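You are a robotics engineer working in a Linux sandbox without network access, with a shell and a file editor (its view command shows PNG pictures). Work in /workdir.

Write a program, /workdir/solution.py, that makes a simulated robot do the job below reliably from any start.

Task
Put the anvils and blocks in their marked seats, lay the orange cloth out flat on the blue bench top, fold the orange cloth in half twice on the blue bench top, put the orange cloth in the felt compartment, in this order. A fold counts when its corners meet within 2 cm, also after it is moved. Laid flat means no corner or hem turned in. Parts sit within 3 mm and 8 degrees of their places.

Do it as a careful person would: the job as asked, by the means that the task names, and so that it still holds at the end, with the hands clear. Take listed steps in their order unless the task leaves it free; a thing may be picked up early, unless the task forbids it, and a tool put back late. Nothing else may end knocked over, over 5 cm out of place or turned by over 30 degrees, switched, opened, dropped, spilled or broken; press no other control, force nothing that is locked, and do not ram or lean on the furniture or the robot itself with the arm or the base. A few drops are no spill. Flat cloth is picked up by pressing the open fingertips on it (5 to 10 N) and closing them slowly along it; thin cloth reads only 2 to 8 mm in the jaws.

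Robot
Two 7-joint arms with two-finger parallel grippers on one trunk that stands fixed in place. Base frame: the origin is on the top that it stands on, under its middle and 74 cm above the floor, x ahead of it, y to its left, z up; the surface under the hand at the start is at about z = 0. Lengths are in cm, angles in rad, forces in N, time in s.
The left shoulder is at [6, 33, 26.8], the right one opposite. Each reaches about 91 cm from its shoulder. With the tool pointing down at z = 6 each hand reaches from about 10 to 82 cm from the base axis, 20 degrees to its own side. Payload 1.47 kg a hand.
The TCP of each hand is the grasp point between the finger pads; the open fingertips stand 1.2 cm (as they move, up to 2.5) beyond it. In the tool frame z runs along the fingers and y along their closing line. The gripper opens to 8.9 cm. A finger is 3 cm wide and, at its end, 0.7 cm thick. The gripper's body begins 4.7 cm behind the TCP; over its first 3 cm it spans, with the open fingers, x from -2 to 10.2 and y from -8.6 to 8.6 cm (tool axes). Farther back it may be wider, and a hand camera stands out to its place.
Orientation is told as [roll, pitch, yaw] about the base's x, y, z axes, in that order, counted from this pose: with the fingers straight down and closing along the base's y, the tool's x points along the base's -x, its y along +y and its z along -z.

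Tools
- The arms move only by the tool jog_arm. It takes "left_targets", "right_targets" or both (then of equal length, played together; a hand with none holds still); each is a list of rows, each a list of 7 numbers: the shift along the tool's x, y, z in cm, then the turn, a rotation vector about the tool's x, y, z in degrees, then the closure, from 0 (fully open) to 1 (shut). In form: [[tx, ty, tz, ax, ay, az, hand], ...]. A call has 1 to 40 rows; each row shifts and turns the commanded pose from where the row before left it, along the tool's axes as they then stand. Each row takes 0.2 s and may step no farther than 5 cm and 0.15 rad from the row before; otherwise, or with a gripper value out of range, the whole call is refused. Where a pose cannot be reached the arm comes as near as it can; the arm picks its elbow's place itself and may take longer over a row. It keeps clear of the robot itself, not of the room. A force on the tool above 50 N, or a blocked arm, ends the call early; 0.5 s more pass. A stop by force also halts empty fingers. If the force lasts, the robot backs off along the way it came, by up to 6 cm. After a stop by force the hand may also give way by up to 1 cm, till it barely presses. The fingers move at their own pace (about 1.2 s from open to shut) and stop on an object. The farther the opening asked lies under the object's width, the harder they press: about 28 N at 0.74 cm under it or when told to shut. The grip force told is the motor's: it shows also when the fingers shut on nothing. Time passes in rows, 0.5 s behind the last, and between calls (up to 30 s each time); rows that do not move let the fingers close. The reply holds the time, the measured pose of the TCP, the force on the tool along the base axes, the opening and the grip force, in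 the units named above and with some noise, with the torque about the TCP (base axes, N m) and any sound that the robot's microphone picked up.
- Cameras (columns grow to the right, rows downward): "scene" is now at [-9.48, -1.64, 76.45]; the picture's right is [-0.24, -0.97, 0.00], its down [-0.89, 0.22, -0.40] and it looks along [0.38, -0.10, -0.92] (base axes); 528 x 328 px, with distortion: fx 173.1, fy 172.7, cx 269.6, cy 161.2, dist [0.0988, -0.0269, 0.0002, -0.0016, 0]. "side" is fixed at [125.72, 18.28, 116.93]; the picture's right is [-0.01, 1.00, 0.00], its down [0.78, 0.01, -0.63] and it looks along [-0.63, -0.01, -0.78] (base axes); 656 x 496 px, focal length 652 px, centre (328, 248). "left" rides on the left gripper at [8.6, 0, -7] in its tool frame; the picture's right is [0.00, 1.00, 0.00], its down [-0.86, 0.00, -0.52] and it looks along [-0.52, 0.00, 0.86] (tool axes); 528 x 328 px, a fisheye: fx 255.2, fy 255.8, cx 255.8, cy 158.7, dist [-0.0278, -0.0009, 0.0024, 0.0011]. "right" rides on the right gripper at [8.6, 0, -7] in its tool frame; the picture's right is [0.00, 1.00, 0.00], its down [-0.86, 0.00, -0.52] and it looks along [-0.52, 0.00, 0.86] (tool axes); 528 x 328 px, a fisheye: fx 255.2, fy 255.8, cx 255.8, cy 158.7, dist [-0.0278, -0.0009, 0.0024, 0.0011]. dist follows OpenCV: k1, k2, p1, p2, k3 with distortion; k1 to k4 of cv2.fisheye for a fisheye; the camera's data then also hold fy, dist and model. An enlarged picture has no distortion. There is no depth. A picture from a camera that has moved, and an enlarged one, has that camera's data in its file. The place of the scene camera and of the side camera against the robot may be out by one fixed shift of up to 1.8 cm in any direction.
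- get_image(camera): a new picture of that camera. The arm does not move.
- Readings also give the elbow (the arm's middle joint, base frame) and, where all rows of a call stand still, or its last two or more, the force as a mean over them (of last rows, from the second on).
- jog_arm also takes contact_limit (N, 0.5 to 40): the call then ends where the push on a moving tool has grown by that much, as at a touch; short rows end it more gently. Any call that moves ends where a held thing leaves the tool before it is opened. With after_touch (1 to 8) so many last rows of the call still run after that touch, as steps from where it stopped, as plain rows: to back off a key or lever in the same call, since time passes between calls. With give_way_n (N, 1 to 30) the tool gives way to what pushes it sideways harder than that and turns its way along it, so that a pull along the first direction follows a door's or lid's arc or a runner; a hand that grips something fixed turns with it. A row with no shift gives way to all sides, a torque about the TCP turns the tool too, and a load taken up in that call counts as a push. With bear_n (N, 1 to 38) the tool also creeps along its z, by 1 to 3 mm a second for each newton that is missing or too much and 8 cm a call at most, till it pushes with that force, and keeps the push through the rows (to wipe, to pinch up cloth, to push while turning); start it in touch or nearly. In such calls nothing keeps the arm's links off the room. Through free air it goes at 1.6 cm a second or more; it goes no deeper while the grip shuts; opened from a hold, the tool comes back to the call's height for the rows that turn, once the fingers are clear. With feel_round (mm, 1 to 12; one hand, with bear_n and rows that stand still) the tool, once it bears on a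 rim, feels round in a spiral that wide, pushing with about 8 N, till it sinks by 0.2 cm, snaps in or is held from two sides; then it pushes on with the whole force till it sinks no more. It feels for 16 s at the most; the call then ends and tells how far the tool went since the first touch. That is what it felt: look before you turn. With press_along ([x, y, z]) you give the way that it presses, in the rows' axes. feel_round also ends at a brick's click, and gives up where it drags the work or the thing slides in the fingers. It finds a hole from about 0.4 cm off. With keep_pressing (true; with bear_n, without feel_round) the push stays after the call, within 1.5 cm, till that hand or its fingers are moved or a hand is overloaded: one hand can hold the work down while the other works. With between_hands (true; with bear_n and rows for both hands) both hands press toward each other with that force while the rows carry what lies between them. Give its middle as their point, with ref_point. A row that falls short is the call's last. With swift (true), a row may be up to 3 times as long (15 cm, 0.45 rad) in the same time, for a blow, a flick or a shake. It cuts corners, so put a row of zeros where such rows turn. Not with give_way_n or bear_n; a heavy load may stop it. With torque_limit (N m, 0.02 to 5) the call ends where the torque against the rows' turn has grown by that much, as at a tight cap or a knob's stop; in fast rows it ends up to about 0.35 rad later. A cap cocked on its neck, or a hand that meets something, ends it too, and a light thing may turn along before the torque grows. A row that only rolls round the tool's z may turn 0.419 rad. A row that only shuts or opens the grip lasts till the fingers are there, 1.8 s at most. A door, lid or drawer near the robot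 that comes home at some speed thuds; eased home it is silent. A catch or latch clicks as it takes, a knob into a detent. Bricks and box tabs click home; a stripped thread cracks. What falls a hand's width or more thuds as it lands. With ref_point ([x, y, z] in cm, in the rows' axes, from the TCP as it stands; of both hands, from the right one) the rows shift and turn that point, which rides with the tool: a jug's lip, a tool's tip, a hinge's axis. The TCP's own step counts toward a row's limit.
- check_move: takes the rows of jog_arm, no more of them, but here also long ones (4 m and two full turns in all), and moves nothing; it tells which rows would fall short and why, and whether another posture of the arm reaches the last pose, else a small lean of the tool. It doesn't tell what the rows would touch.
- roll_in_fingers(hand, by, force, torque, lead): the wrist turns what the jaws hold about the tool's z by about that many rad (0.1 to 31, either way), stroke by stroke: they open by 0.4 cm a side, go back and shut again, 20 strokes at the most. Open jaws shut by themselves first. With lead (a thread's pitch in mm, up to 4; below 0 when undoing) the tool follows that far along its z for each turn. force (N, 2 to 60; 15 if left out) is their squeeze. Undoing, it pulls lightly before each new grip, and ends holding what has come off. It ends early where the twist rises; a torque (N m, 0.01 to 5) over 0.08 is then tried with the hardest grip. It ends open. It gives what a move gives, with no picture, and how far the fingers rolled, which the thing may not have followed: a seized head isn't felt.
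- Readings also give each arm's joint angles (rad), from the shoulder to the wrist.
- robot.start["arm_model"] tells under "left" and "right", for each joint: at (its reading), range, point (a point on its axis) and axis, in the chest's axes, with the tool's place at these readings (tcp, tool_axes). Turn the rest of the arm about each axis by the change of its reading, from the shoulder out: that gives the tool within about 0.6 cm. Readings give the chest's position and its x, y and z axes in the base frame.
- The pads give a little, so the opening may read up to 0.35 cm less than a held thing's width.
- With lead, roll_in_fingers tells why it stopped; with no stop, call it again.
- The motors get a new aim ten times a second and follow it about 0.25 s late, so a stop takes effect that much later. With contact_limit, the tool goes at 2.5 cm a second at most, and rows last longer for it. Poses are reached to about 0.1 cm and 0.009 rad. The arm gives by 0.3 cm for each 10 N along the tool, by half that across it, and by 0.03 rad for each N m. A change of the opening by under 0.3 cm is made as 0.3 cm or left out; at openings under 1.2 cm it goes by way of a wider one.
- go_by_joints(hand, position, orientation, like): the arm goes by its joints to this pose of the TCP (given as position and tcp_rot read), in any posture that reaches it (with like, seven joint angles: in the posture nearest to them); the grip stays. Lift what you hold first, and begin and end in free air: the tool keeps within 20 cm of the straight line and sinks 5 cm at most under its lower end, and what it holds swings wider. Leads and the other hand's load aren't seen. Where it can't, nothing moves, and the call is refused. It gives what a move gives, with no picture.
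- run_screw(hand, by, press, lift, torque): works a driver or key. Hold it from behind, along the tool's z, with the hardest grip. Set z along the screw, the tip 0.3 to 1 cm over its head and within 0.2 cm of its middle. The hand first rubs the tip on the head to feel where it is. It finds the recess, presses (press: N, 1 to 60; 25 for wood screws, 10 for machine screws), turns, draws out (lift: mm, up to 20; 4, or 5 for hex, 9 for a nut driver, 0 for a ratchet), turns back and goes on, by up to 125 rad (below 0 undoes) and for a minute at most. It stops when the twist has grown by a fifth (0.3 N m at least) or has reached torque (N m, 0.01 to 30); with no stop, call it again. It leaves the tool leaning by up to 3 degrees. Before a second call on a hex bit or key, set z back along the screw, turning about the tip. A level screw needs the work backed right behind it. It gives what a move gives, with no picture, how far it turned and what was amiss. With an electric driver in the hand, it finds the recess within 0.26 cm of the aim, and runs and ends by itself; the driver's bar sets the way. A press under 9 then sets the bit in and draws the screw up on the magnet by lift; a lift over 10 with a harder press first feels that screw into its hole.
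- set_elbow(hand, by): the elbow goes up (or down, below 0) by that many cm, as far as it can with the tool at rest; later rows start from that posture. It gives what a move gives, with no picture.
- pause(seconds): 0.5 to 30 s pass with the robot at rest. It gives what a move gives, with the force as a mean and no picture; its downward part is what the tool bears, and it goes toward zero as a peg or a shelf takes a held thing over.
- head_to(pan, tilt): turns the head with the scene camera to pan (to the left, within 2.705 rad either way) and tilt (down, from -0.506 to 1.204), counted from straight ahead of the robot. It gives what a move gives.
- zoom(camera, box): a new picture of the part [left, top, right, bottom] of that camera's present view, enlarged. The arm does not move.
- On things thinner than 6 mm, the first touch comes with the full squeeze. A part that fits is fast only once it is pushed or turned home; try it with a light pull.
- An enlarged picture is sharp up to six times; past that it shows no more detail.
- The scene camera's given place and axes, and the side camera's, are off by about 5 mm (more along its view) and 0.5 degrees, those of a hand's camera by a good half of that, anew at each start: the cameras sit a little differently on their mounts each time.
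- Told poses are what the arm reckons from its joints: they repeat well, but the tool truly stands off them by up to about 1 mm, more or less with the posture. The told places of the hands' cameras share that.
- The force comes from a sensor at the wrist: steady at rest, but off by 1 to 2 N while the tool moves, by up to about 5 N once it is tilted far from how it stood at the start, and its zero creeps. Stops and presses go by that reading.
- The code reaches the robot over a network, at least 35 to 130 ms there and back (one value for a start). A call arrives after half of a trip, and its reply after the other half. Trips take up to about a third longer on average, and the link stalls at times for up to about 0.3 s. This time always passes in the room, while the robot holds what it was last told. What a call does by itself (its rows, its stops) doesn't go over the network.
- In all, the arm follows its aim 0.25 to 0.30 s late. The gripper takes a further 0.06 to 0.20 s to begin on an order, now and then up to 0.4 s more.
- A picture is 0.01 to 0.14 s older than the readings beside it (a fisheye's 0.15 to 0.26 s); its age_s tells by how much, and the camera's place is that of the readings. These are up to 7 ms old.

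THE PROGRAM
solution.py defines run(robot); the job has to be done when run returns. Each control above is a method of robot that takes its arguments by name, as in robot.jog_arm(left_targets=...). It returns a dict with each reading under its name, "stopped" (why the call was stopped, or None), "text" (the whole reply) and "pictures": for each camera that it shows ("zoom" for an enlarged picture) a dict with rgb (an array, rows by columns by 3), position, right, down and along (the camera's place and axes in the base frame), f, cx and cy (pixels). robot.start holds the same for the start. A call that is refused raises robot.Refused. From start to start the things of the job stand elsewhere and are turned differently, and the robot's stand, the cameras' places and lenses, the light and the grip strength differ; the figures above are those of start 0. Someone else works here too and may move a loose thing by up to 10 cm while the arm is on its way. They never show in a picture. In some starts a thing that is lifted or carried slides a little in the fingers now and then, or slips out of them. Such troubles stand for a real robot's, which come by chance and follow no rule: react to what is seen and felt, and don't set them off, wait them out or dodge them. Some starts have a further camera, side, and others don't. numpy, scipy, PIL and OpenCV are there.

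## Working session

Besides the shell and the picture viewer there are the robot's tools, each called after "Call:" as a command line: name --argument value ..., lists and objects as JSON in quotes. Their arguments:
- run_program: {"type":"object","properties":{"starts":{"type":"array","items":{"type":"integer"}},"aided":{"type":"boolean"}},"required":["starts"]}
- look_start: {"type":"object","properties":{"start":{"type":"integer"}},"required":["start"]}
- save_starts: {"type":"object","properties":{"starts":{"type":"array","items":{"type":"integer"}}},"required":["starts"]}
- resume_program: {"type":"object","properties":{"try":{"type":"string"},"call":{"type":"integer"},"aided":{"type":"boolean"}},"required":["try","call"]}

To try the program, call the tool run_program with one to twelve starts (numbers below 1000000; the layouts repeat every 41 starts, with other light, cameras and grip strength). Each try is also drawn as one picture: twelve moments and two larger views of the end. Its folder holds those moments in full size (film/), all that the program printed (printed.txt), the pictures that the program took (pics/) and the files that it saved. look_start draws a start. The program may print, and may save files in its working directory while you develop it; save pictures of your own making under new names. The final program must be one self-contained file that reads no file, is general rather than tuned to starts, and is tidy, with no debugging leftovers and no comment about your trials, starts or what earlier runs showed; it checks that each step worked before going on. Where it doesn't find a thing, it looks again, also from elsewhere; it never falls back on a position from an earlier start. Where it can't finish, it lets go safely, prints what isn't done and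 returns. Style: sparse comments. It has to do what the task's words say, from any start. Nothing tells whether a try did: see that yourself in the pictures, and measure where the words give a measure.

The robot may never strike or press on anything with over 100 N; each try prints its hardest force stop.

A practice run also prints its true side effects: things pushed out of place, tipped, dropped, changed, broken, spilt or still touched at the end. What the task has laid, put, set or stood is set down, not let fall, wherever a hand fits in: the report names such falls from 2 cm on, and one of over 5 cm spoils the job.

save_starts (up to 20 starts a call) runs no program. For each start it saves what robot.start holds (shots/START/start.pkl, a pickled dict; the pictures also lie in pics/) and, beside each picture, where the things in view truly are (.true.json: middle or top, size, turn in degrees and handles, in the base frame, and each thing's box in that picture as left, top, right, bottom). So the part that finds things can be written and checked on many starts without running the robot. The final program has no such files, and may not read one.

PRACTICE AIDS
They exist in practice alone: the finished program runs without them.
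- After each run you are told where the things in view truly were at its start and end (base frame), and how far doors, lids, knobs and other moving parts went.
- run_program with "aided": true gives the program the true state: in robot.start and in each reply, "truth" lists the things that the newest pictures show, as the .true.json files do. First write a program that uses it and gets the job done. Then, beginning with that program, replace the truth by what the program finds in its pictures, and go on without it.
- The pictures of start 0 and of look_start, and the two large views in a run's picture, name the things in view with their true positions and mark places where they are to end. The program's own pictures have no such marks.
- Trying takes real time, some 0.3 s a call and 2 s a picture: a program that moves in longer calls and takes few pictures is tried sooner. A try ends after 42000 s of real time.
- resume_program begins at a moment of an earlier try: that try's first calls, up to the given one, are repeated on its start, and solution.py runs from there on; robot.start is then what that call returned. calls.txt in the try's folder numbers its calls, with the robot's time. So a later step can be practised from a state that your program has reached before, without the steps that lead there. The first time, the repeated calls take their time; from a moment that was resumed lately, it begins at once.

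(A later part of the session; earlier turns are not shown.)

```bash
cd /workdir; cat src/exp4.py src/exp5.py; cat src/devhooks.py; cat src/run_cloth.py src/run_parts.py
```

```text
def peek(job, point, radius=21):
    rig = job.rig
    if "wide" not in DEV:
        DEV["wide"] = View(rig.robot.get_image(camera="side")["pictures"]["side"])
    wide = DEV["wide"]
    half = wide.f[0] * radius / norm(point - wide.pose.p)
    m = np.clip(wide.project(at_height(point, point[2] * 0.55)), half, wide.size - 1 - half)
    reply = rig.note(rig.robot.zoom(camera="side", box=np.round([*(m - half), *(m + half)]).astype(int).tolist()))
    return View(reply["pictures"]["zoom"])


def hand_peek(job, hand, radius=7):
    view = job.rig.close_up(hand, job.rig.pose(hand)([0, 0, 2.5]), radius)
    debug("hand", dict(keep=1, view=view), hand, cloth_truth(job))


class Trial(Folding):
    def jaws(self, hold, width, layers):
        lean = min(layers * LAYER / (width + 0.7), 0.28)
        tools = hold.tools(hold.station + [0, 0, lean * (width / 2 + 0.7), 0, 0, lean], width)
        return {h: tool.shifted(hold.outward[h] * width / 2) for h, tool in tools.items()}

    def pinch(self, hold, gape, layers, force=9):
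        rig, tools = self.rig, self.jaws(hold, gape, layers)
        idle = {h: rig.force(h)[2] for h in tools}
        routes = {h: rig.route(h, tool.shifted(UP * 3), 11) + [tool.shifted(UP * z) for z in (1.6, 0.8, 0.3, -0.05)] for h, tool in tools.items()}
        if not rig.move(routes, gape, step=4.8, swing=0.14, rest=2):
            raise Trouble("the fingers did not get down to the cloth")
        debug("pressed", {h: rig.force(h) for h in tools}, idle)
        widths = [*np.arange(gape, 0.2, -0.5), 0, 0, 0, 0, 0, 0]
        lifts = [0] * (len(widths) - 2) + [0.5, 1.3]
        rows = {}
        for h in tools:
            sink = 0.03 * (force + idle[h] - rig.force(h)[2])
            rows[h] = rig.rows(tools[h], [self.jaws(hold, w, layers)[h].shifted(UP * (z - sink)) for w, z in zip(widths, lifts)], widths)
            rig.opening[h] = 0
        rig.jog(rows)
        debug("pinched", {h: rig.width(h) for h in tools})

    def edge_hold(self, outline, outward, gape, cameras, inset=-0.35):
        corners = outline.quadrangle()[0]
        i = np.argmax(unit(np.cross(np.roll(corners, -1, 0) - corners, UP)) @ outward)
        a, b = corners[i], corners[(i + 1) % 4]
        outward = unit(np.cross(b - a, UP))
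        line = unit(b - a) * np.sign((b - a)[1])
        half = max(norm(b - a) / 2 + 0.2 - FINGER_IN, 6.05)
        mouths = {}
        for h in HANDS:
            spot = (a + b) / 2 + line * SIDE[h] * half
            near = outline.points[np.abs((outline.points - spot) @ line) < 1.5]
            mouths[h] = spot + outward * (((near - spot) @ outward).max() - inset - gape)
        return Hold(self.rig, mouths, dict.fromkeys(HANDS, outward), dict(zip(HANDS, cameras)))

    def far_edge(self, outline, forward):
        corners = outline.quadrangle()[0]
        i = np.argmax(unit(np.cross(np.roll(corners, -1, 0) - corners, UP)) @ forward)
        a, b = corners[i], corners[(i + 1) % 4]
        way = unit(np.cross(b - a, UP))
        return (a + b) / 2 + way * 0.2, way

    def flip(self, hold, edge, forward, depth, landing):
        start = hold.station
        end = np.array([*at_height(edge - forward * depth, landing), start[3] + wrap(heading(-forward) - start[3]), 0, 0])
        d = norm((end - start)[:2])
        stations = []
        for s in ease(np.arange(1, 17) / 16):
            x = s * d
            z = min(max(start[2], 1.3) + x, max(0.38 * d, start[2]), landing + 0.8 * (d - x))
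            stations.append(np.array([*at_height(start + (end - start) * s, z), *(start + (end - start) * s)[3:]]))
        self.carry(hold, stations)

    def release(self, hold, forward, sweeps, wide=6.0):
        way = {}
        for h in hold.hands:
            k = sweeps[h]
            way[h] = [forward * a * k + UP * z for a, z in ((0.01, 0.01), (0.6, 0.02), (1.4, 0.01), (2.2, 0.02), (3.0, 0.01), (4, 0.02), (5, 0.01), (6, 0.02), (7, 0.3), (7.3, 2), (7.3, 5))]
        self.rig.stroke(way, [wide] * 11)

    def corner_ahead(self, hand, guess, forward, side):
        view = self.rig.close_up(hand, guess, 7)
        points = view.on_level(np.argwhere(cloth_mask(view, self.site))[::3, ::-1], 0.2)
        points = points[~hidden(self.obstacles + view.fingers, view.pose.p, points, 0.3)] - guess
        a, b = points @ forward, points @ side
        tip = np.argmax(np.where(np.hypot(a, b) < 6, 2 * a + b, -99))
        a0 = a[(b < b[tip] - 0.5) & (b > b[tip] - 3) & (a < 6)].max()
        b0 = b[(a < a0 - 0.5) & (a > a0 - 2.2) & (b < 6)].max()
        corner = at_height(guess + a0 * forward + b0 * side, 0)
        debug("corner", dict(keep=1, view=view), hand, self.site.case.inv()(corner), a0, b0, cloth_truth(self))
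        return corner

    def aim(self, hold, forward, ahead):
        tips = {h: at_height(self.rig.pose(h)([0, 0, tip_reach(0)]), 0) for h in HANDS}
        side = unit(tips["left"] - tips["right"])
        corners = [self.corner_ahead(h, tips[h] + forward * ahead + side * SIDE[h] * FINGER_IN, forward, side * SIDE[h]) for h in HANDS]
        way = unit(np.cross(corners[0] - corners[1], UP))
        return np.mean(corners, 0), way * np.sign(way @ forward)

    def arc(self, hold, end, heights, n=16):
        start = hold.station
        return [np.array([*at_height(start + (end - start) * s, np.interp(s, *heights)), *(start + (end - start) * s)[3:]])
                for s in ease(np.arange(1, n + 1) / n)]

    def unpinch(self, hold, gape, force=6):
        rig = self.rig
        idle = {h: rig.force(h)[2] for h in hold.hands}
        out = level(hold.station[3])
        low = np.array([*at_height(hold.station[:3] - 0.6 * out, 0), *hold.station[3:]])
        self.follow(hold, np.linspace(hold.station, low, 5)[1:], rest=2)
        debug("landed", {h: rig.force(h) for h in hold.hands}, idle)
        hand_peek(self, "left", 5)
        widths = [0, *np.linspace(1.2, gape, 6)] + [gape] * 5
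        lifts = [0] * 9 + [0.6, 2, 5]
        rig.stroke({h: [UP * (z + tip_reach(w) - tip_reach(0) - 0.03 * (force + idle[h] - rig.force(h)[2])) + out * w / 2 for w, z in zip(widths, lifts)]
                    for h in hold.hands}, widths)

    def station(self, hold, point, z, outward):
        return np.array([*at_height(point, z), hold.station[3] + wrap(heading(outward) - hold.station[3]), 0, 0])


def known_site(rig):
    site = Site.__new__(Site)
    site.rig, site.case = rig, Pose([27.66, -1.33, 0], turn(UP * np.radians(45.23)))
    rig.mount["left"] = Pose([-0.05, 0.02, -0.25], turn(np.radians([0.05, -0.08, -0.02])))
    b = site.bench = Bench.__new__(Bench)
    b.plan = Plan(site.case.p, 85, .5)
    q = site.case.inv()(b.plan.points)
    b.map = clearance((abs(q[..., 0] - 15.1) < 60) & (abs(q[..., 1] - 9.1) < 35.5), .5)
    return site



def stow_trial(job, outline, G):
        hold = job.edge_hold(outline, -job.along, G, (1, -1))
        job.pinch(hold, G, 4)
        edge, forward = job.far_edge(outline, job.along)
        length = (edge - hold.station[:3]) @ forward
        end = job.station(hold, job.site.case(FELT) + job.along * ((length + G - 0.35) / 2 - length - 1.5), FELT[2] + 0.8, -job.along)
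        job.carry(hold, job.arc(hold, end, ([0, 0.25, 0.75, 1], [1.3, 7, 7, end[2]]), 18))
        job.release(hold, -job.along, dict(left=0, right=0), 5.0)
        job.last_seen = job.site.case(FELT)
        outline = job.look(13, FELT[2] + 0.4)
        debug("STOWED", fold_error(15))


def run(robot):
    rig = DEV["rig"] = Rig(robot)
    DEV["limit"] = 2400
    try:
        job = Trial(known_site(rig))
        job.last_seen = job.site.case([32, -3, 0])
        outline = job.look()
        G = 3.5
        D = G + 0.9
        hold = job.edge_hold(outline, -job.across, G, (1, 1), 0.9)
        job.pinch(hold, G, 0)
        hand_peek(job, "left", 5)
        out, hem = -job.across, job.site.case([33.5, -5, 0])
        top = job.station(hold, hem + out * 9, 30, out)
        job.follow(hold, [hold.station + (top - hold.station) * ease([s, s, 0.1 + 1.1 * s, s, s, s]) for s in np.arange(1, 15) / 14])
        job.follow(hold, job.arc(hold, job.station(hold, hem - out * (24.1 - D), 12, out), ([0, 0.6, 1], [30, 12, 12]), 15))
        job.carry(hold, job.arc(hold, job.station(hold, hem - out * (D + 1.5), 3.5, out), ([0, 0.5, 1], [12, 11.5, 3.5]), 12), rest=2)
        hem, out = job.aim(hold, out, D + 1.5)
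        job.carry(hold, job.arc(hold, job.station(hold, hem - out * (D - 0.6), 2.0, out), ([0, 1], [3.5, 2.0]), 4), rest=2)
        job.unpinch(hold, G + 0.2)
        job.last_seen = hem - 7.5 * out
        outline = job.look(19, 0.3)
        debug("FOLDED", fold_error(30))
        debug("peek", job, job.last_seen)
        if fold_error(30)[1] > 2:
            return

        D = G - 0.35
        hold = job.edge_hold(outline, -job.along, G, (1, -1))
        job.pinch(hold, G, 2.5)
        hand_peek(job, "right", 5)
        out, hem = job.way(125), job.site.case([27, 5, 0])
        top = job.station(hold, hem + out * 8, 31, out)
        job.carry(hold, [hold.station + (top - hold.station) * ease([s, s, 0.1 + 1.1 * s, s, s, s]) for s in np.arange(1, 17) / 16])
        job.carry(hold, job.arc(hold, job.station(hold, hem - out * (24.1 - D), 12, out), ([0, 0.6, 1], [31, 12, 12]), 15))
        job.carry(hold, job.arc(hold, job.station(hold, hem - out * (D + 1.5), 3.5, out), ([0, 0.5, 1], [12, 11.5, 3.5]), 12), rest=2)
        hem, out = job.aim(hold, out, D + 1.5)
        job.carry(hold, job.arc(hold, job.station(hold, hem - out * D, 1.2, out), ([0, 1], [3.5, 1.2]), 4))
        job.release(hold, out, dict(left=0, right=0), 7.0)
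        job.last_seen = hem - 7.5 * out
        outline = job.look(12, 0.5)
        debug("FOLDED", fold_error(15))
        debug("peek", job, job.last_seen)
    except (Exception, OutOfTime):
        debug("CRASH", traceback.format_exc()[-900:])


import pickle, time, traceback
np.set_printoptions(precision=2, suppress=True, linewidth=250)
DEV = dict(t0=time.time(), n=0, rig=None, limit=1500, log=open("log.txt", "w"))
TN = {'flat anvil': 'flat anvil', 'vee anvil': 'vee anvil', 'steel block': 'steel hardness block', 'brass block': 'brass hardness block'}


def plain(x):
    if isinstance(x, View):
        return dict(kind="view", rgb=x.rgb, told=plain(x.told), pose=plain(x.pose), f=x.f, centre=x.centre, lens=x.lens,
                    fingers=[(s.half, plain(s.pose), s.round) for s in x.fingers])
    if isinstance(x, Pose):
        return dict(kind="pose", p=x.p, R=x.R)
    if isinstance(x, dict):
        return {k: plain(v) for k, v in x.items()}
    if isinstance(x, (list, tuple)):
        return [plain(v) for v in x]
    return x


def truth(name):
    for t in DEV["rig"].state.get("truth") or []:
        if t["name"] == TN.get(name, name):
            return t


def keep(tag, **items):
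    DEV["n"] += 1
    rig = DEV["rig"]
    items.update(truth=rig.state.get("truth"), tools={h: rig.pose(h) for h in HANDS})
    pickle.dump(plain(items), open(f"d{DEV['n']:03d}_{tag.replace(' ', '_')}.pkl", "wb"))
    return f"#{DEV['n']}"


def debug(tag, *a):
    if tag == "note":
        a[0].note = a[1:]
        return
    if tag == "found":
        job, views = a
        a = [keep(tag, views=views, parts=job.parts, case=job.site.case)]
        a += [(n[:3], job.site.case.inv()(p.p), round(np.degrees(tilt_of(p.R)))) for n, p in job.parts.items()]
    elif tag == "peek":
        a = [keep(tag, view=peek(a[0], a[1])), *a[2:], cloth_truth(a[0])]
    elif len(a) == 5 and isinstance(a[1], View):
        name, view, before, after, agreement = a
        t = truth(name)
        a = [keep(tag, name=name, view=view, before=before, after=after), name, "shift", after.p - before.p,
             "turn", np.degrees(rotvec(after.R @ before.R.T)), agreement]
        if t and tag != "seat row":
            a += ["seen-true", after.p - t["centre"], "tilt", np.degrees(tilt_of(after.R)), t["tilt"], "yaw", t["yaw"]]
    elif a and isinstance(a[0], dict) and a[0].pop("keep", 0):
        a = [keep(tag, **a[0]), *a[1:]]
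    sim = DEV["rig"].state.get("time", 0) if DEV["rig"] else 0
    text = " ".join(f"{x:.2f}" if isinstance(x, float) else str(x) for x in a).replace("array", "").replace("\n", " | ")
    print(f"[{sim:.0f} {time.time() - DEV['t0']:.0f}] {tag}: {text}", file=DEV["log"], flush=True)
    if time.time() - DEV["t0"] > DEV["limit"]:
        DEV["limit"] = 1e9
        raise OutOfTime()


class OutOfTime(BaseException):
    pass


def start_number(robot):
    return {(36.9, 28.0, 36.0): 0, (38.7, 25.4, 28.2): 1, (41.9, 19.7, 29.9): 2, (44.3, 29.9, 25.5): 3, (35.0, 30.2, 35.0): 4, (42.1, 32.0, 29.1): 5, (32.9, 21.2, 36.1): 6, (42.1, 33.0, 25.8): 7, (38.8, 25.3, 30.4): 8, (47.7, 39.8, 27.7): 9, (37.1, 27.6, 36.2): 10, (39.1, 24.6, 32.8): 11, (39.8, 23.7, 29.6): 12, (37.8, 26.8, 30.9): 13, (50.3, 32.8, 28.1): 14, (44.3, 29.8, 31.8): 15, (39.1, 24.7, 28.7): 16, (37.3, 27.4, 30.6): 17, (37.9, 26.5, 32.2): 18, (42.1, 32.8, 27.7): 19, (51.4, 42.1, 31.3): 20, (43.1, 35.1, 28.6): 21, (42.6, 18.0, 28.6): 22, (39.9, 33.6, 29.7): 23, (41.9, 27.6, 28.2): 24, (39.2, 30.9, 27.6): 25, (36.4, 28.4, 31.4): 26, (41.1, 34.0, 28.0): 27, (49.8, 37.1, 35.6): 28, (50.0, 35.0, 30.5): 29}.get(tuple(round(float(x), 1) for x in robot.start["left_position"]), -1)


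def cloth_truth(job):
    t = truth("orange cloth")
    return t and (np.round(job.site.case.inv()(t["own_corners"]), 1).tolist(), t["top_z"], t.get("lies_open"))


def fold_error(length):
    t = truth("orange cloth")
    if not t:
        return None
    c = np.array(t["own_corners"])
    d = norm(c[:, None] - c)
    return "ERR", round(float(d.max() if length < 20 else min(max(d[0, 1], d[2, 3]), max(d[0, 3], d[1, 2]))), 2)


def peek(job, point):
    rig = job.rig
    camera = "side" if "side" in rig.robot.start["pictures"] else "scene"
    wide = View(rig.robot.start["pictures"][camera])
    point = at_height(point, point[2] * 0.55)
    half = wide.f[0] * 21 / norm(point - wide.pose.p)
    m = np.clip(wide.project(point), half, wide.size - 1 - half)
    reply = rig.note(rig.robot.zoom(camera=camera, box=np.round([*(m - half), *(m + half)]).astype(int).tolist()))
    return View(reply["pictures"]["zoom"])


def run(robot):
    rig = DEV["rig"] = Rig(robot)
    DEV["limit"] = 3900
    n = start_number(robot)
    V["inset"], V["smooth"] = [(1.5, True), (1.5, True), (-0.3, False)][n % 3]
    V["truth"] = n % 2 == 0
    V["two"] = n % 4 != 2
    V["spine"] = [-0.6, 1.0][n // 2 % 2]
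    debug("variant", n, V)
    try:
        site = Site(rig)
        if n < 5:
            try:
                Seating(site).run()
            except Trouble as trouble:
                debug("PARTS FAILED", str(trouble))
        Folding(site).run()
    except (Exception, OutOfTime):
        debug("CRASH", traceback.format_exc()[-700:])


def run(robot):
    rig = DEV["rig"] = Rig(robot)
    try:
        Seating(Site(rig)).run()
        rig.park("right")
    except (Exception, OutOfTime):
        debug("CRASH", traceback.format_exc())
        print("crash")
```

```bash
cd /workdir; cat src/survey.py
```

```text
class Plan:
    """A square grid over the bench, as seen from above."""

    def __init__(self, middle, half, cell):
        self.corner, self.cell = np.asarray(middle[:2], float) - half, cell
        xy = self.corner + pixel_grid([int(2 * half / cell) + 1] * 2) * cell
        self.points = np.dstack([xy, np.zeros(xy.shape[:2])])

    def cells(self, points):
        return (np.asarray(points)[..., :2] - self.corner) / self.cell

    def places(self, cells):
        return np.insert(self.corner + np.asarray(cells, float) * self.cell, 2, 0, -1)

    def paint(self, view, image, z=0.0):
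        """The image laid on the level z, and which cells it covers."""
        points = self.points + UP * z
        seen = in_sight(view, points)
        return sample(image.astype(np.float32), view.project(points)) * seen, seen


def clearance(mask, cell):
    """How far each cell lies inside the mask; negative outside it."""
    return np.float32(ndimage.distance_transform_edt(mask) - ndimage.distance_transform_edt(~mask)) * cell


def is_orange(rgb):
    hue, saturation, value = colours(rgb)
    return ((hue < 42) | (hue > 345)) & (saturation > 0.3) & (value > 0.06)


class Bench:
    """The blue top as far as the views show it, with the case and the cloth on it but without the robot's feet."""

    def __init__(self, views, case):
        self.plan = plan = Plan(case.p, 85, 0.5)
        top, seen = 0, 0
        for view in views:
            hue, saturation, _ = colours(view.rgb)
            blue = (hue > 185) & (hue < 245) & (saturation > 0.11)
            painted, covered = plan.paint(view, blue | (is_orange(view.rgb) & (saturation > 0.45)))
            weight = (view.f[0] / norm(plan.points - view.pose.p)) ** 2
            top, seen = top + painted * weight, seen + covered * weight
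        board = BOARD.placed(case).distance(plan.points) < 2.5
        pieces = ndimage.label(ndimage.binary_opening((top > 0.5 * seen) | board, iterations=2))[0]
        top = pieces == np.bincount(pieces[board]).argmax()
        self.map = clearance(clearance(top, plan.cell) > -4, plan.cell) - 4

    def depth(self, points):
        return sample(self.map, self.plan.cells(points))


def part_evidence(view, case, bench):
    """The pixels that are grey, black or yellow, unlike the bench, the wood and the felt."""
    hue, saturation, value = colours(view.rgb)
    red, green, blue = np.moveaxis(blur(view.rgb, 0.8) + 6, -1, 0)
    warmth = (red - blue) / (red + blue)
    pixels = pixel_grid(view.size)
    on_top = case.inv()(view.on_level(pixels, CASE_TOP))
    label = (np.abs(on_top[..., 1] - LABELS[0, 1]) < 0.65) & (np.abs(on_top[..., 0]) < 10.2)
    ground = view.on_level(pixels, 0)
    on_bench = bench.depth(ground) > 0.5
    if on_bench.mean() < 0.02:
        return np.zeros(view.rgb.shape, np.float32)
    cool, light = min(np.percentile(warmth[on_bench], 20), -0.12), np.median(value[on_bench])
    plain = green < 1.08 * np.maximum(red, blue)
    dark = plain & (value < 0.55 * light) & (np.abs(warmth) < 0.13)
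    grey = plain & ~dark & (warmth > 0.4 * cool) & (warmth < 0.09)
    gold = np.minimum(red, green) - blue
    wood = (BOARD.placed(case).distance(ground) < 0.1) & (hue > 25) & (hue < 65)
    yellow = (hue > 34) & (hue < 70) & (gold > (1.4 * np.percentile(gold[wood], 80) if wood.sum() > 3000 else 60))
    fair = ~label & ~hidden([*view.fingers, *ROBOT_FEET], view.pose.p, ground[::2, ::2], 0.2).repeat(2, 0).repeat(2, 1)
    return np.dstack([grey * np.where(on_bench, 1, 0.3), dark, yellow]).astype(np.float32) * fair[..., None]


def edge_responses(view, middle, scale, half):
    """A patch round middle at scale pixels per cm: its axes, and how strongly edges of 8 directions show in it."""
    sight = unit(middle - view.pose.p)
    right = unit(np.cross(view.pose.R[:, 1], sight))
    axes = np.array([right, np.cross(sight, right)])
    places = middle + (pixel_grid([2 * half + 1] * 2) - half) @ axes / scale
    shrink = view.f[0] / norm(middle - view.pose.p) / scale
    tone = sample(np.sqrt(blur(view.rgb, max(0.6, 0.5 * shrink)) + 8), view.project(places))
    gx, gy = (cv2.Scharr(tone, -1, *d) / 32 for d in ((1, 0), (0, 1)))
    xx, yy, xy = (gx * gx).sum(-1), (gy * gy).sum(-1), (gx * gy).sum(-1)
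    strength, angle = np.sqrt(xx + yy), 0.5 * np.arctan2(2 * xy, xx - yy)
    across = np.dstack([np.cos(angle), np.sin(angle)]) * 1.5
    beside = [sample(strength, pixel_grid(strength.shape) + s * across) for s in (1, -1)]
    crest = np.clip((strength - 0.5 * (beside[0] + beside[1])) / 0.25, 0, 1) * (strength > np.maximum(*beside))
    maps = np.array([blur(cv2.dilate(np.float32(crest * np.cos(angle - k * np.pi / 8) ** 10), np.ones((2, 2))), 0.8)
                     for k in range(8)])
    return axes, (maps - 0.7 * blur(maps.mean(0), 3)) * in_sight(view, places)


def search_poses(views, shape, rotations, middle, span, screens, keep):
    """The best poses, among these rotations and shifts of up to span from middle."""
    scale = 8.0
    reach = int(span * 1.8 * scale)
    half = reach + int(3.4 * scale)
    steps = np.arange(-span, span + 0.01, 0.16)
    shifts = np.stack(np.meshgrid(steps, steps, steps), -1).reshape(-1, 3)
    shifts = shifts[np.min([s.distance(middle + shifts) for s in screens] + [middle[2] + shifts[:, 2]], 0) > -0.5]
    patches = []
    for view in views:
        axes, maps = edge_responses(view, middle, scale, half)
        rays = middle + shifts - view.pose.p
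        flat = (rays @ axes.T) * (norm(middle - view.pose.p) ** 2 / (rays @ (middle - view.pose.p)))[:, None]
        column, row = np.clip(np.round(flat * scale).astype(int) + reach, 0, 2 * reach).T
        windows = np.lib.stride_tricks.sliding_window_view(maps, (2 * reach + 1,) * 2, (1, 2))
        patches.append((view.pose.p, axes, windows, row * (2 * reach + 1) + column))
    results = []
    for R in rotations:
        total, count = np.zeros(len(shifts), np.float32), 0
        for eye, axes, windows, index in patches:
            points, tangents = shape.outline((eye - middle) @ R)
            rays = points @ R.T + middle - eye
            flat = (rays @ axes.T) * (norm(middle - eye) ** 2 / (rays @ (middle - eye)))[:, None]
            column, row = (np.round(flat * scale).astype(int) + half - reach).T
            direction = np.round((heading(axes @ R @ tangents.T) + np.pi / 2) * 8 / np.pi).astype(int) % 8
            total += windows[direction, row, column].sum(0).ravel()[index]
            count += len(points) + 25
        total[middle[2] + shifts[:, 2] + (shape.points @ R[2]).min() < -0.4] = -1
        best = total.argmax()
        results.append((total[best] / count, Pose(middle + shifts[best], R)))
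    return [pose for _, pose in sorted(results, key=lambda r: -r[0])[:keep]]


def locate(views, shape, middle, screens):
    """The pose in which a shape lies near middle, whichever way up, and how well the views agree with it."""
    views = [v for v in views if in_sight(v, middle, 10)]
    distinct = []
    for view in sorted(views, key=lambda v: -v.f[0] * in_sight(v, middle + VEE_BODY.points * 1.5).mean() ** 4):
        if all(norm(view.pose.p - other.pose.p) > 3 for other in distinct):
            distinct.append(view)
    if len(distinct) < 2:
        return Pose(middle), 0.0
    if shape is BLOCK:
        rotations = [tilt @ spin for tilt in tilts(11, 34) for spin in spins(20)]
        rotations += [spin @ turn(axis * np.pi / 2) for axis in np.eye(3)[:2] for spin in spins(20)]
        guesses = search_poses(distinct, shape, rotations, middle, 1.9, screens, 12)
    else:
        guesses = search_poses(distinct, VEE_BODY if shape is VEE_ANVIL else shape, tilts(11.25), middle, 1.9, screens, 10)
    if shape is VEE_ANVIL:
        guesses = [search_poses(distinct, shape, [g.R @ spin for spin in spins(14)], g.p, 0.4, screens, 1)[0] for g in guesses]
        guesses += search_poses(distinct, shape, [t @ spin for t in tilts(11, 12) for spin in spins(14)], middle, 1.9, screens, 4)
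    fits = [fit_pose(distinct, shape, guess, screens, (0.3, 0.2, 0.2, 0.12)) for guess in guesses]
    return fit_pose(distinct, shape, max(fits, key=lambda fit: fit[1])[0], screens)


def silhouette(view, shape, pose):
    mask = np.zeros(view.rgb.shape[:2], np.uint8)
    corners = cv2.convexHull(np.clip(view.project(pose(shape.points * 1.1)), -3e3, 3e3).astype(np.int32))
    return cv2.fillConvexPoly(mask, corners, 1) > 0


def right_way_round(views, pose):
    """Of the four poses in which a block has the same outline, the one that puts its lettering where it is seen."""
    def lettering(option):
        points = option(np.dstack([*np.meshgrid(np.linspace(-1.15, 1.15, 47), np.linspace(-1.8, -1.1, 15)), np.full((15, 47), 0.9)]))
        patches = [np.log(sample(v.rgb, v.project(points)).mean(-1) + 10) for v in views
                   if in_sight(v, points).all() and unit(v.pose.p - option.p) @ option.R[:, 2] > 0.3]
        return np.mean([np.abs(blur(p, 1) - blur(p, 6)).mean() for p in patches] or 0.028)

    return max((Pose(pose.p, pose.R * signs) for signs in ([1, 1, 1], [-1, -1, 1], [1, -1, -1], [-1, 1, -1])), key=lettering)


def find_parts(views, case, bench, wanted, known):
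    """Poses of the wanted parts: the strongest patch of part-like pixels is explained first, and so on."""
    screens = CASE.placed(case)
    evidence = [part_evidence(view, case, bench) for view in views]
    plan = Plan(case([0, -10, 0]), 36, 0.4)
    on_bench = bench.depth(plan.points) > -0.5
    levels = (1.6, 2.4, 3.2, 4.0, 4.8)
    sights = [[(v.project(plan.points + UP * z), in_sight(v, plan.points + UP * z)) for v in views] for z in levels]
    found = dict(known)
    for _ in range(len(wanted) + 5):
        missing = [name for name in wanted if name not in found]
        if not missing:
            break
        for view, image in zip(views, evidence):
            for name, pose in found.items():
                image[silhouette(view, SHAPES[name], pose)] = 0
        votes = np.array([blur(sum(sample(image, pixels) * seen[..., None] for image, (pixels, seen) in zip(evidence, row))
                               / np.maximum(sum(seen for _, seen in row), 0.6 * len(views))[..., None], 1.8) for row in sights])
        peak = np.unravel_index((votes.sum(-1) * on_bench).argmax(), votes.shape[:3])
        grey, dark, yellow = votes[peak]
        if grey + dark + yellow < 0.12:
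            break
        middle = at_height(plan.points[peak[1:]], np.clip(levels[peak[0]] - 0.5, 2.2, 3.4))
        on_bench &= norm(plan.points - at_height(middle, 0)) > 1.8
        likeness = {"brass block": 2 * yellow - 0.1, "vee anvil": 2 * dark + 0.2 * grey - yellow,
                    "steel block": grey - yellow, "flat anvil": grey + 0.3 * dark - yellow}
        others = screens + [s for name, pose in found.items() for s in SHAPES[name].placed(pose)]
        fits = {}
        for name in sorted(missing, key=lambda n: -likeness[n]):
            if likeness[name] > 0 and not any(fit[1] > SURE for fit in fits.values()):
                fits[name] = locate(views, SHAPES[name], middle, others)
        debug("candidate", case.inv()(middle), votes[peak], {n[:3]: round(float(f[1]), 2) for n, f in fits.items()})
        name = max(fits, key=lambda n: fits[n][1], default=None)
        if name and fits[name][1] > LIKELY:
            found[name] = right_way_round(views, fits[name][0]) if SHAPES[name] is BLOCK else fits[name][0]
    return found


class Site:
    """The case and the bench round it, as the hand cameras have measured them."""

    def __init__(self, rig):
        self.rig = rig
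        self.case = self.spot_case()
        self.views = self.measure("left", self.views_of_case)
        self.bench = Bench(self.views, self.case)

    def spot_case(self):
        rig, spots = self.rig, [np.array([32.0, y, 0]) for y in (0, 25, -15)]
        for pan in (None, -0.7, 0.0, 0.7):
            if pan is not None:
                rig.note(rig.robot.head_to(pan=pan, tilt=1.1))
            felt = find_felt(rig.picture("scene"))
            if felt is not None:
                spots.insert(0, felt)
                break
        rig.park("right")
        for spot in spots:
            for swing in (1.0, 2.2):
                rig.travel("left", camera_pose(spot, 40, heading(spot - rig.shoulder["left"]) + swing, 0.35))
                case = rough_case(rig.close_up("left", spot, 24))
                if case:
                    return case
        raise Trouble("the anvil case was not found")

    def refit(self, hand, views):
        """Take the camera's calibration and the case's place from the views, if they show enough of the case."""
        for guess in (self.case, rough_case(views[0])):
            mount, case, agreement = calibrate(views, guess or self.case)
            debug("calibrated", hand, mount.p, np.degrees(rotvec(mount.R)), case.p, np.degrees(heading(case.R[:, 0])), agreement)
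            if agreement > 0.4:
                self.rig.mount[hand], self.case = mount, case
                return True
            for view in views:
                view.pose = view.told @ self.rig.mount[hand]
        return False

    def measure(self, hand, take_views):
        for turned in (0.0, 0.25, -0.25):
            views = take_views(turned)
            if self.refit(hand, views):
                return views
        raise Trouble(f"the {hand} camera could not be calibrated")

    def views_of_case(self, turned=0.0):
        self.rig.park("right")
        views = []
        for yaw in np.radians([-45, 60, 180]) + heading(self.case.R[:, 0]) + turned:
            self.rig.travel("left", camera_pose(self.case([0, -5, 3]), 34, yaw, 0.42), FULL_OPEN)
            views.append(self.rig.close_up("left", self.case([0, -3, 3]), 17))
        return views

    def views_of_parts(self, turned=0.0, middle=None):
        self.rig.park("left")
        middle = self.case([1, -12, 2]) if middle is None else middle
        views = []
        for yaw, slant in np.radians([(-90, 8), (-175, 32), (-270, 32), (-335, 28)]):
            yaw += heading(self.case.R[:, 0]) + turned
            self.rig.travel("right", camera_pose(middle - 3 * self.case.R[:, 1] + 4 * level(yaw), 38, yaw, slant), FULL_OPEN)
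            views += [self.rig.close_up("right", middle, 25), self.rig.close_up("right", middle - 4 * self.case.R[:, 1], 15)]
        return views
```

```bash
cd /workdir; cat src/parts.py
```

```text
def shoulder_height(name):
    """The level, in a part's own frame, that is flush with the case's top when it is seated."""
    return CASE_TOP - SEATS[name][2]


def grasps(name):
    """Ways to hold a part: the tool's pose in the part's frame, the width, and the share of its side under the pads."""
    body = SHAPES[name].solids[0]
    low, high = shoulder_height(name), body.pose.p[2] + body.half[2]
    side = np.stack(np.meshgrid(np.linspace(-1, 1, 7) * (0.3 if body.round else 1.3), 0, np.linspace(low, high, 9)), -1)
    for pitch in np.radians(np.arange(-180, 180, 7.5)):
        R = turn([0, pitch, 0]) @ TOOL_DOWN
        corner = 1.55 * abs(np.sin(pitch))
        for x in np.arange(-1.5, 1.6, 0.3):
            tips = Pose([x, 0, low + corner + 0.14 if abs(pitch) < 1.6 else high - corner - 0.25], R)
            on_pad = tips.inv()(side)
            cover = np.mean((np.abs(on_pad[..., 0]) < 1.45) & (on_pad[..., 2] < 0)) - 0.03 * abs(x)
            if cover > 0.35 and (abs(x) < 0.7 or corner > 0.3):
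                for spin in spins(24 if body.round else 4, 2 * np.pi):
                    width = 2 * (body.half[0] if body.round else np.abs(spin[:, 1]) @ body.half)
                    yield Pose(R=spin) @ tips_at(tips.p, R, width), round(width, 1), cover


def awkwardness(R):
    return (np.pi - tilt_of(R)) ** 2 + 2 * min(R[2, 0], 0) ** 2 + 2 * R[2, 1] ** 2


class Seating:
    """Puts the anvils and the blocks in their seats."""

    def __init__(self, site):
        self.site, self.rig = site, site.rig
        self.parts, self.seated, self.doubted, self.failed = {}, {}, {}, []
        self.take_in(site.measure("right", site.views_of_parts))

    def take_in(self, views):
        site, self.views = self.site, views
        site.views += views[::2]
        site.bench = Bench(site.views, site.case)
        seated = {name: site.case @ pose for name, pose in self.seated.items()}
        self.parts = find_parts(views, site.case, site.bench, list(SHAPES), seated)
        debug("found", self, views)

    def search(self, name, last_seen):
        spots = [self.site.case([u, v, 2]) for u, v in ((1, -12), (20, -14), (-14, -12), (5, 8))]
        for middle in ([] if last_seen is None else [at_height(last_seen + spots[0], 4) / 2]) + spots:
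            views = self.site.views_of_parts(middle=middle)
            self.site.refit("right", views)
            self.take_in(views)
            if name in self.parts:
                return
        raise Trouble(f"the {name} was not found")

    def obstacles(self, name):
        others = [s for other, pose in self.parts.items() if other != name for s in SHAPES[other].placed(pose)]
        return CASE.placed(self.site.case) + others

    def note_if_seated(self, name, pose, case):
        local = case.inv() @ pose
        turned = 0 if SHAPES[name] is FLAT_ANVIL else wrap(2 * heading(local.R[:, 0])) / 2
        debug("seat error", name, local.p - SEATS[name], np.degrees([tilt_of(local.R), turned]))
        if norm(local.p - SEATS[name]) < 0.26 and max(tilt_of(local.R), abs(turned)) < np.radians(5):
            self.seated[name] = local
        return name in self.seated

    def at_rest(self, name, pose):
        """The measured pose, set right by what the part stands in or on."""
        shape, case = SHAPES[name], self.site.case
        upright = turn(UP * heading(pose.R[:, 0]))
        for stand in STANDS:
            place = case(stand.pose([0, 0, stand.half[2] - shoulder_height(name)]))
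            if shape is not BLOCK and norm(pose.p - place) < 0.6 and tilt_of(pose.R) < 0.2:
                return Pose(place, upright)
        if shape is BLOCK and tilt_of(pose.R) < 0.08:
            pose = Pose(pose.p, upright)
        rises = [z for z in np.arange(-0.2, 0.45, 0.04) if gap(CASE.placed(case), pose(shape.points) + UP * z) > 0.01]
        return pose.shifted(UP * rises[0]) if rises and rises[0] > -0.2 else pose

    def free_felt(self, name):
        spots = self.site.case(FELT + np.array([[0, 0, 0], [5, 0, 0], [-5, 0, 0], [0, 5, 0]]))
        return max(spots, key=lambda spot: min([7] + [norm(p.p - spot) for n, p in self.parts.items() if n != name]))

    def goals(self, name):
        """Lists of poses to take the part to, best first: its seat, else the felt, to be gripped anew there."""
        shape, case = SHAPES[name], self.site.case
        ways = {FLAT_ANVIL: 6, VEE_ANVIL: 2, BLOCK: 1}[shape]
        yield [case @ Pose(SEATS[name], spin) for spin in spins(ways, 2 * np.pi)]
        for tilt in (0, 90) if shape is BLOCK else (0, 68, 90):
            if tilt == 0 or np.radians(tilt + 10) < tilt_of(self.parts[name].R):
                R = turn([0, np.radians(tilt), 0])
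                yield [Pose(self.free_felt(name) - UP * (shape.points @ R[2]).min(), spin @ R) for spin in spins(8, 2 * np.pi)]

    def options(self, name, goals):
        rig, holds, options = self.rig, [], []
        for grasp, width, cover in grasps(name):
            pick = self.parts[name] @ grasp
            if max(pick.R[2, 2], (goals[0].R @ grasp.R)[2, 2]) < -0.47 and abs(pick.R[2, 1]) < 0.6:
                repeats = sum(norm(pick.p - f.p) < 2 and np.trace(pick.R.T @ f.R) > 2.7 for f in self.failed)
                cost = awkwardness(pick.R) + 1.6 * awkwardness(goals[0].R @ grasp.R) - 1.5 * cover + repeats
                holds.append((cost, grasp, pick, width))
        for cost, grasp, pick, width in sorted(holds, key=lambda hold: hold[0])[:1000]:
            for goal, hand in product(goals, HANDS):
                place = goal @ grasp
                twists = [rig.wrist_turn(hand, pose) for pose in (pick, place)]
                spans = [norm((pose([0, 0, -25]) - rig.shoulder[hand])[:2]) for pose in (pick, place)]
                if max(map(abs, twists)) < 2.75 and 13 < min(spans) and max(spans) < 72:
                    strain = (0.04 * abs(twists[0] - twists[1]) + 0.2 * sum(max(abs(t) - 2.2, 0) for t in twists)
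                              + 0.05 * sum(max(24 - s, s - 64, 0) for s in spans) + 0.5 * (hand == "left"))
                    options.append((cost + strain, hand, pick, place, width, goal))
        return sorted(options, key=lambda option: option[0])

    def plan(self, name):
        """The easiest free way to take the part on: hand, tool pose, width, opening and the part's goal."""
        rig, obstacles, skins, rooms = self.rig, self.obstacles(name) + ROBOT_FEET, {}, {}

        def room(pose, width, rise=0.0):
            if width not in skins:
                skins[width] = gripper_points(width)
            if (pose, width, rise) not in rooms:
                rooms[pose, width, rise] = gap(obstacles, withdrawn(pose, rise)(skins[width]))
            return rooms[pose, width, rise]

        for goals in self.goals(name):
            options, beyond = self.options(name, goals), []
            for spare, margin in ((2.0, 0.13), (1.2, 0.1), (0.7, 0.03)):
                for cost, hand, pick, place, width, goal in options:
                    if spare > 1 and cost > options[0][0] + 1.6 / spare:
                        break
                    if any(room(pick, width + w, z) < margin for w, z in ((0, 0), (spare + 0.3, 0), (spare / 2, 0), (spare, 1.5))):
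                        continue
                    if any(room(place, width + w, z) < m for w, z, m in ((0, 0, 0.03), (1.1, 0, 0.03), (1.1, 0.5, 0.25))):
                        continue
                    if any(h == hand and np.trace(a.T @ pick.R) + np.trace(b.T @ place.R) > 5.75 for h, a, b in beyond):
                        continue
                    rig.park(OTHER[hand])
                    if rig.reaches(hand, rig.route(hand, pick) + [pick.shifted(UP * 7), place.shifted(UP * 4), place]):
                        debug("plan", name, hand, cost, options[0][0], spare, len(options), np.degrees(np.pi - np.array([tilt_of(pick.R), tilt_of(place.R)])), width, self.site.case.inv()(goal.p))
                        return hand, pick, width, width + spare, goal
                    beyond.append((hand, pick.R, place.R))
        raise Trouble(f"there is no free way to grip the {name}")

    def confirm(self, name, hand):
        """Look at the part from close by; it may have been moved since it was found."""
        shape, pose, screens = SHAPES[name], self.parts[name], self.obstacles(name)
        view = self.rig.close_up(hand, pose.p, 4.5)
        seen, agreement = fit_pose([view], shape, pose, screens)
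        debug("confirm", name, view, pose, seen, agreement)
        again = name in self.doubted and norm(self.doubted[name] - pose.p) < 0.4
        if agreement < (0.2 if again else 0.4) or norm(np.cross(seen.p - pose.p, unit(pose.p - view.pose.p))) > 0.5:
            self.doubted[name] = pose.p
            raise Trouble(f"the {name} is no longer where it was")
        return self.at_rest(name, fit_pose([view] + self.views, shape, pose, screens, slack=[0.01] + [0.1] * len(self.views))[0])

    def pick_up(self, name, hand, pick, width, opening):
        """Grip the part; gives its pose in the tool's frame."""
        rig = self.rig
        rig.travel(hand, withdrawn(pick, 5.5), FULL_OPEN - 1)
        pose = self.confirm(name, hand)
        pick = pick.shifted(pose.p - self.parts[name].p)
        self.failed.append(pick)
        rig.move({hand: withdrawn(pick, 4.5)}, opening, rest=2)
        rig.move({hand: pick}, step=0.45, contact_limit=6)
        if norm(rig.pose(hand).p - pick.p) > 0.35:
            raise Trouble(f"the fingers did not get round the {name}")
        rig.grip(hand, width - 1.0, rows=6, rest=2)
        debug("gripped", name, rig.width(hand), width, rig.force(hand))
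        if abs(rig.width(hand) - width + 0.15) > 0.4:
            raise Trouble(f"the {name} is not properly in the fingers")
        held = rig.pose(hand).inv() @ pose
        squeezed = (pick.inv() @ self.parts[name]).R[1] if SHAPES[name] is BLOCK else unit(held.R[1] * [1, 1, 0])
        return Pose(held.p * [1, 0, 1], turn(np.cross(held.R @ squeezed, [0, 1, 0])) @ held.R)

    def carry(self, name, hand, held, goal):
        rig, obstacles = self.rig, self.obstacles(name)
        width, here, there = rig.width(hand), rig.pose(hand), goal @ held.inv()
        points = np.vstack([gripper_points(width), held(SHAPES[name].points)])
        for height in np.arange(max(here.p[2] + 2.8, there.p[2]), 25, 0.5):
            route = [Pose(at_height(end.p, height), end.R) for end in (here, here, there, there)]
            if all(gap(obstacles, pose(points)) > 1.2 for leg in rig.path(hand, route, 1.5, 0.15)[1:] for pose in leg):
                break
        arrived = rig.move({hand: [here.shifted(UP * z) for z in (0.3, 0.9, 1.8)] + route + [there]}, step=2.5, swing=0.11, rest=2)
        if not arrived or rig.width(hand) < width - 0.45:
            raise Trouble(f"the {name} did not stay in the fingers")

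    def look_at_seat(self, name, hand, pose):
        """A close picture of the part at its seat, and the case's pose as that picture shows it."""
        view = self.rig.close_up(hand, pose.p, 7.5)
        screens = self.obstacles(name)[len(CASE.solids):] + SHAPES[name].placed(pose)
        case, agreement = fit_pose([view], SEAT_ROW, self.site.case, screens, freedom=np.eye(6)[[0, 1, 2, 5]])
        debug("seat row", name, view, self.site.case, case, agreement)
        return view, case if agreement > 0.55 else None

    def aim(self, name, hand, held, goal):
        """See how the part sits in the fingers; gives that and the goal, both as the camera has them."""
        shape, tool = SHAPES[name], self.rig.pose(hand)
        pose = tool @ held
        view, case = self.look_at_seat(name, hand, pose)
        if case is None:
            return held, None
        axes = [tool.R[:, 1]] + [pose.R[:, 2]] * (shape is VEE_ANVIL)
        freedom = np.vstack([np.eye(6)[:3], *[np.pad(axis, (3, 0)) for axis in axes]])
        seen, agreement = fit_pose([view], shape, pose, freedom=freedom)
        if agreement < SURE:
            guesses = [Pose(pose.p - UP * drop + tool.R[:, 0] * aside, turn(axes[0] * swing) @ pose.R)
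                       for drop in (0, 0.5, 1.0) for aside in (-0.4, 0, 0.4) for swing in (-0.2, 0, 0.2)]
            seen, agreement = max((fit_pose([view], shape, g, freedom=freedom) for g in guesses), key=lambda fit: fit[1])
        debug("in hand", name, view, pose, seen, agreement)
        if agreement < 0.35:
            return held, goal
        return tool.inv() @ seen, case @ self.site.case.inv() @ goal

    def lower(self, hand, target):
        """Straight down until the part bears; gives how far above the target the tool has stopped."""
        here = self.rig.pose(hand)
        self.rig.move({hand: Pose(at_height(here.p, target.p[2] - 0.25), here.R)}, step=0.25, contact_limit=10)
        debug("lowered", self.rig.pose(hand).p - target.p, self.rig.force(hand), self.rig.width(hand))
        return self.rig.pose(hand).p[2] - target.p[2]

    def ease_in(self, hand, radius):
        """Small circles under a light push, so that the seat's chamfer guides the part in."""
        here = self.rig.pose(hand)
        circles = [here.shifted(level(4 * np.pi * s) * radius - UP * 0.4 * min(2 * s, 1)) for s in np.arange(1, 17) / 16]
        self.rig.move({hand: circles + [here.shifted(-UP * 0.4)]}, rest=2)
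        debug("eased", self.rig.pose(hand).p - here.p, self.rig.force(hand))

    def insert(self, name, hand, held, goal):
        rig = self.rig
        depth = shoulder_height(name) - SHAPES[name].foot
        self.carry(name, hand, held, goal.shifted(UP * (depth + 0.9)))
        for attempt in range(3):
            held, seat = self.aim(name, hand, held, goal)
            if seat is None:
                break
            target = seat @ held.inv()
            above = target.shifted(UP * (depth + 0.4))
            correction = norm((above.p - rig.pose(hand).p)[:2]) + 4 * norm(rotvec(above.R.T @ rig.pose(hand).R))
            rig.move({hand: above}, step=0.5, swing=0.05, rest=3)
            if correction > 0.7 and attempt == 0:
                continue
            left = self.lower(hand, target)
            for radius in (0.14, 0.24):
                if left > 0.3:
                    self.ease_in(hand, radius)
                    left = self.lower(hand, target)
            if not self.holds(hand):
                raise Trouble(f"the {name} did not stay in the fingers")
            if left < 0.45 * depth:
                return
            rig.move({hand: rig.pose(hand).shifted(UP * (depth + 0.8 - left))}, step=0.5, rest=2)
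        self.set_down(name, hand, held, Pose(self.free_felt(name) - UP * SHAPES[name].foot, goal.R))
        self.let_go(hand)
        raise Trouble(f"the {name} did not go into its seat")

    def set_down(self, name, hand, held, goal):
        self.carry(name, hand, held, goal.shifted(UP * 1.2))
        self.lower(hand, goal @ held.inv())

    def holds(self, hand):
        return self.rig.width(hand) > self.rig.opening[hand] + 0.4

    def let_go(self, hand):
        rig = self.rig
        if self.holds(hand):
            rig.grip(hand, rig.width(hand) + 1.2, rows=6, rest=2)
        rig.move({hand: [withdrawn(rig.pose(hand), z) for z in (0.3, 1.0, 4.0)]}, step=1.5, rest=2)

    def transfer(self, name):
        rig = self.rig
        self.parts[name] = self.at_rest(name, self.parts[name])
        hand, pick, width, opening, goal = self.plan(name)
        final = norm(goal.p - self.site.case(SEATS[name])) < 1
        try:
            held = self.pick_up(name, hand, pick, width, opening)
            (self.insert if final else self.set_down)(name, hand, held, goal)
        except Trouble:
            if self.holds(hand):
                rig.move({hand: Pose(at_height(rig.pose(hand).p, 2), rig.pose(hand).R)}, step=0.4, contact_limit=5)
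            raise
        finally:
            self.let_go(hand)
        self.failed.pop()
        self.parts[name] = goal
        if final:
            rig.grip(hand, FULL_OPEN - 1)
            self.check_seat(name, hand, goal)

    def check_seat(self, name, hand, goal):
        """One picture tells little about distance, so a small miss along the line of sight is let pass."""
        view, case = self.look_at_seat(name, hand, goal)
        if case:
            goal = case @ self.site.case.inv() @ goal
            seen, agreement = fit_pose([view], SHAPES[name], goal, self.obstacles(name))
            debug("seated", name, view, goal, seen, agreement)
            sight = unit(goal.p - view.pose.p)
            if agreement > SURE:
                self.note_if_seated(name, seen.shifted(sight * np.clip((goal.p - seen.p) @ sight, -0.4, 0.4)), case)

    def run(self):
        tries, last_seen = dict.fromkeys(SHAPES, 0), {}
        while len(self.seated) < len(SHAPES):
            name = min((n for n in SHAPES if n not in self.seated), key=lambda n: tries[n] // 3)
            if tries[name] >= 9:
                raise Trouble("not seated: " + ", ".join(n for n in SHAPES if n not in self.seated))
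            tries[name] += 1
            try:
                if name not in self.parts:
                    self.search(name, last_seen.get(name))
                if not self.note_if_seated(name, self.parts[name], self.site.case):
                    self.transfer(name)
            except Trouble as trouble:
                print(trouble)
                debug("TROUBLE", str(trouble))
            if name in self.parts and name not in self.seated:
                last_seen[name] = self.parts.pop(name).p


def withdrawn(tool, distance):
    """The tool raised in the plane of its pads."""
    return tool.shifted(unit(UP - tool.R[:, 1] * tool.R[2, 1]) * distance)
```

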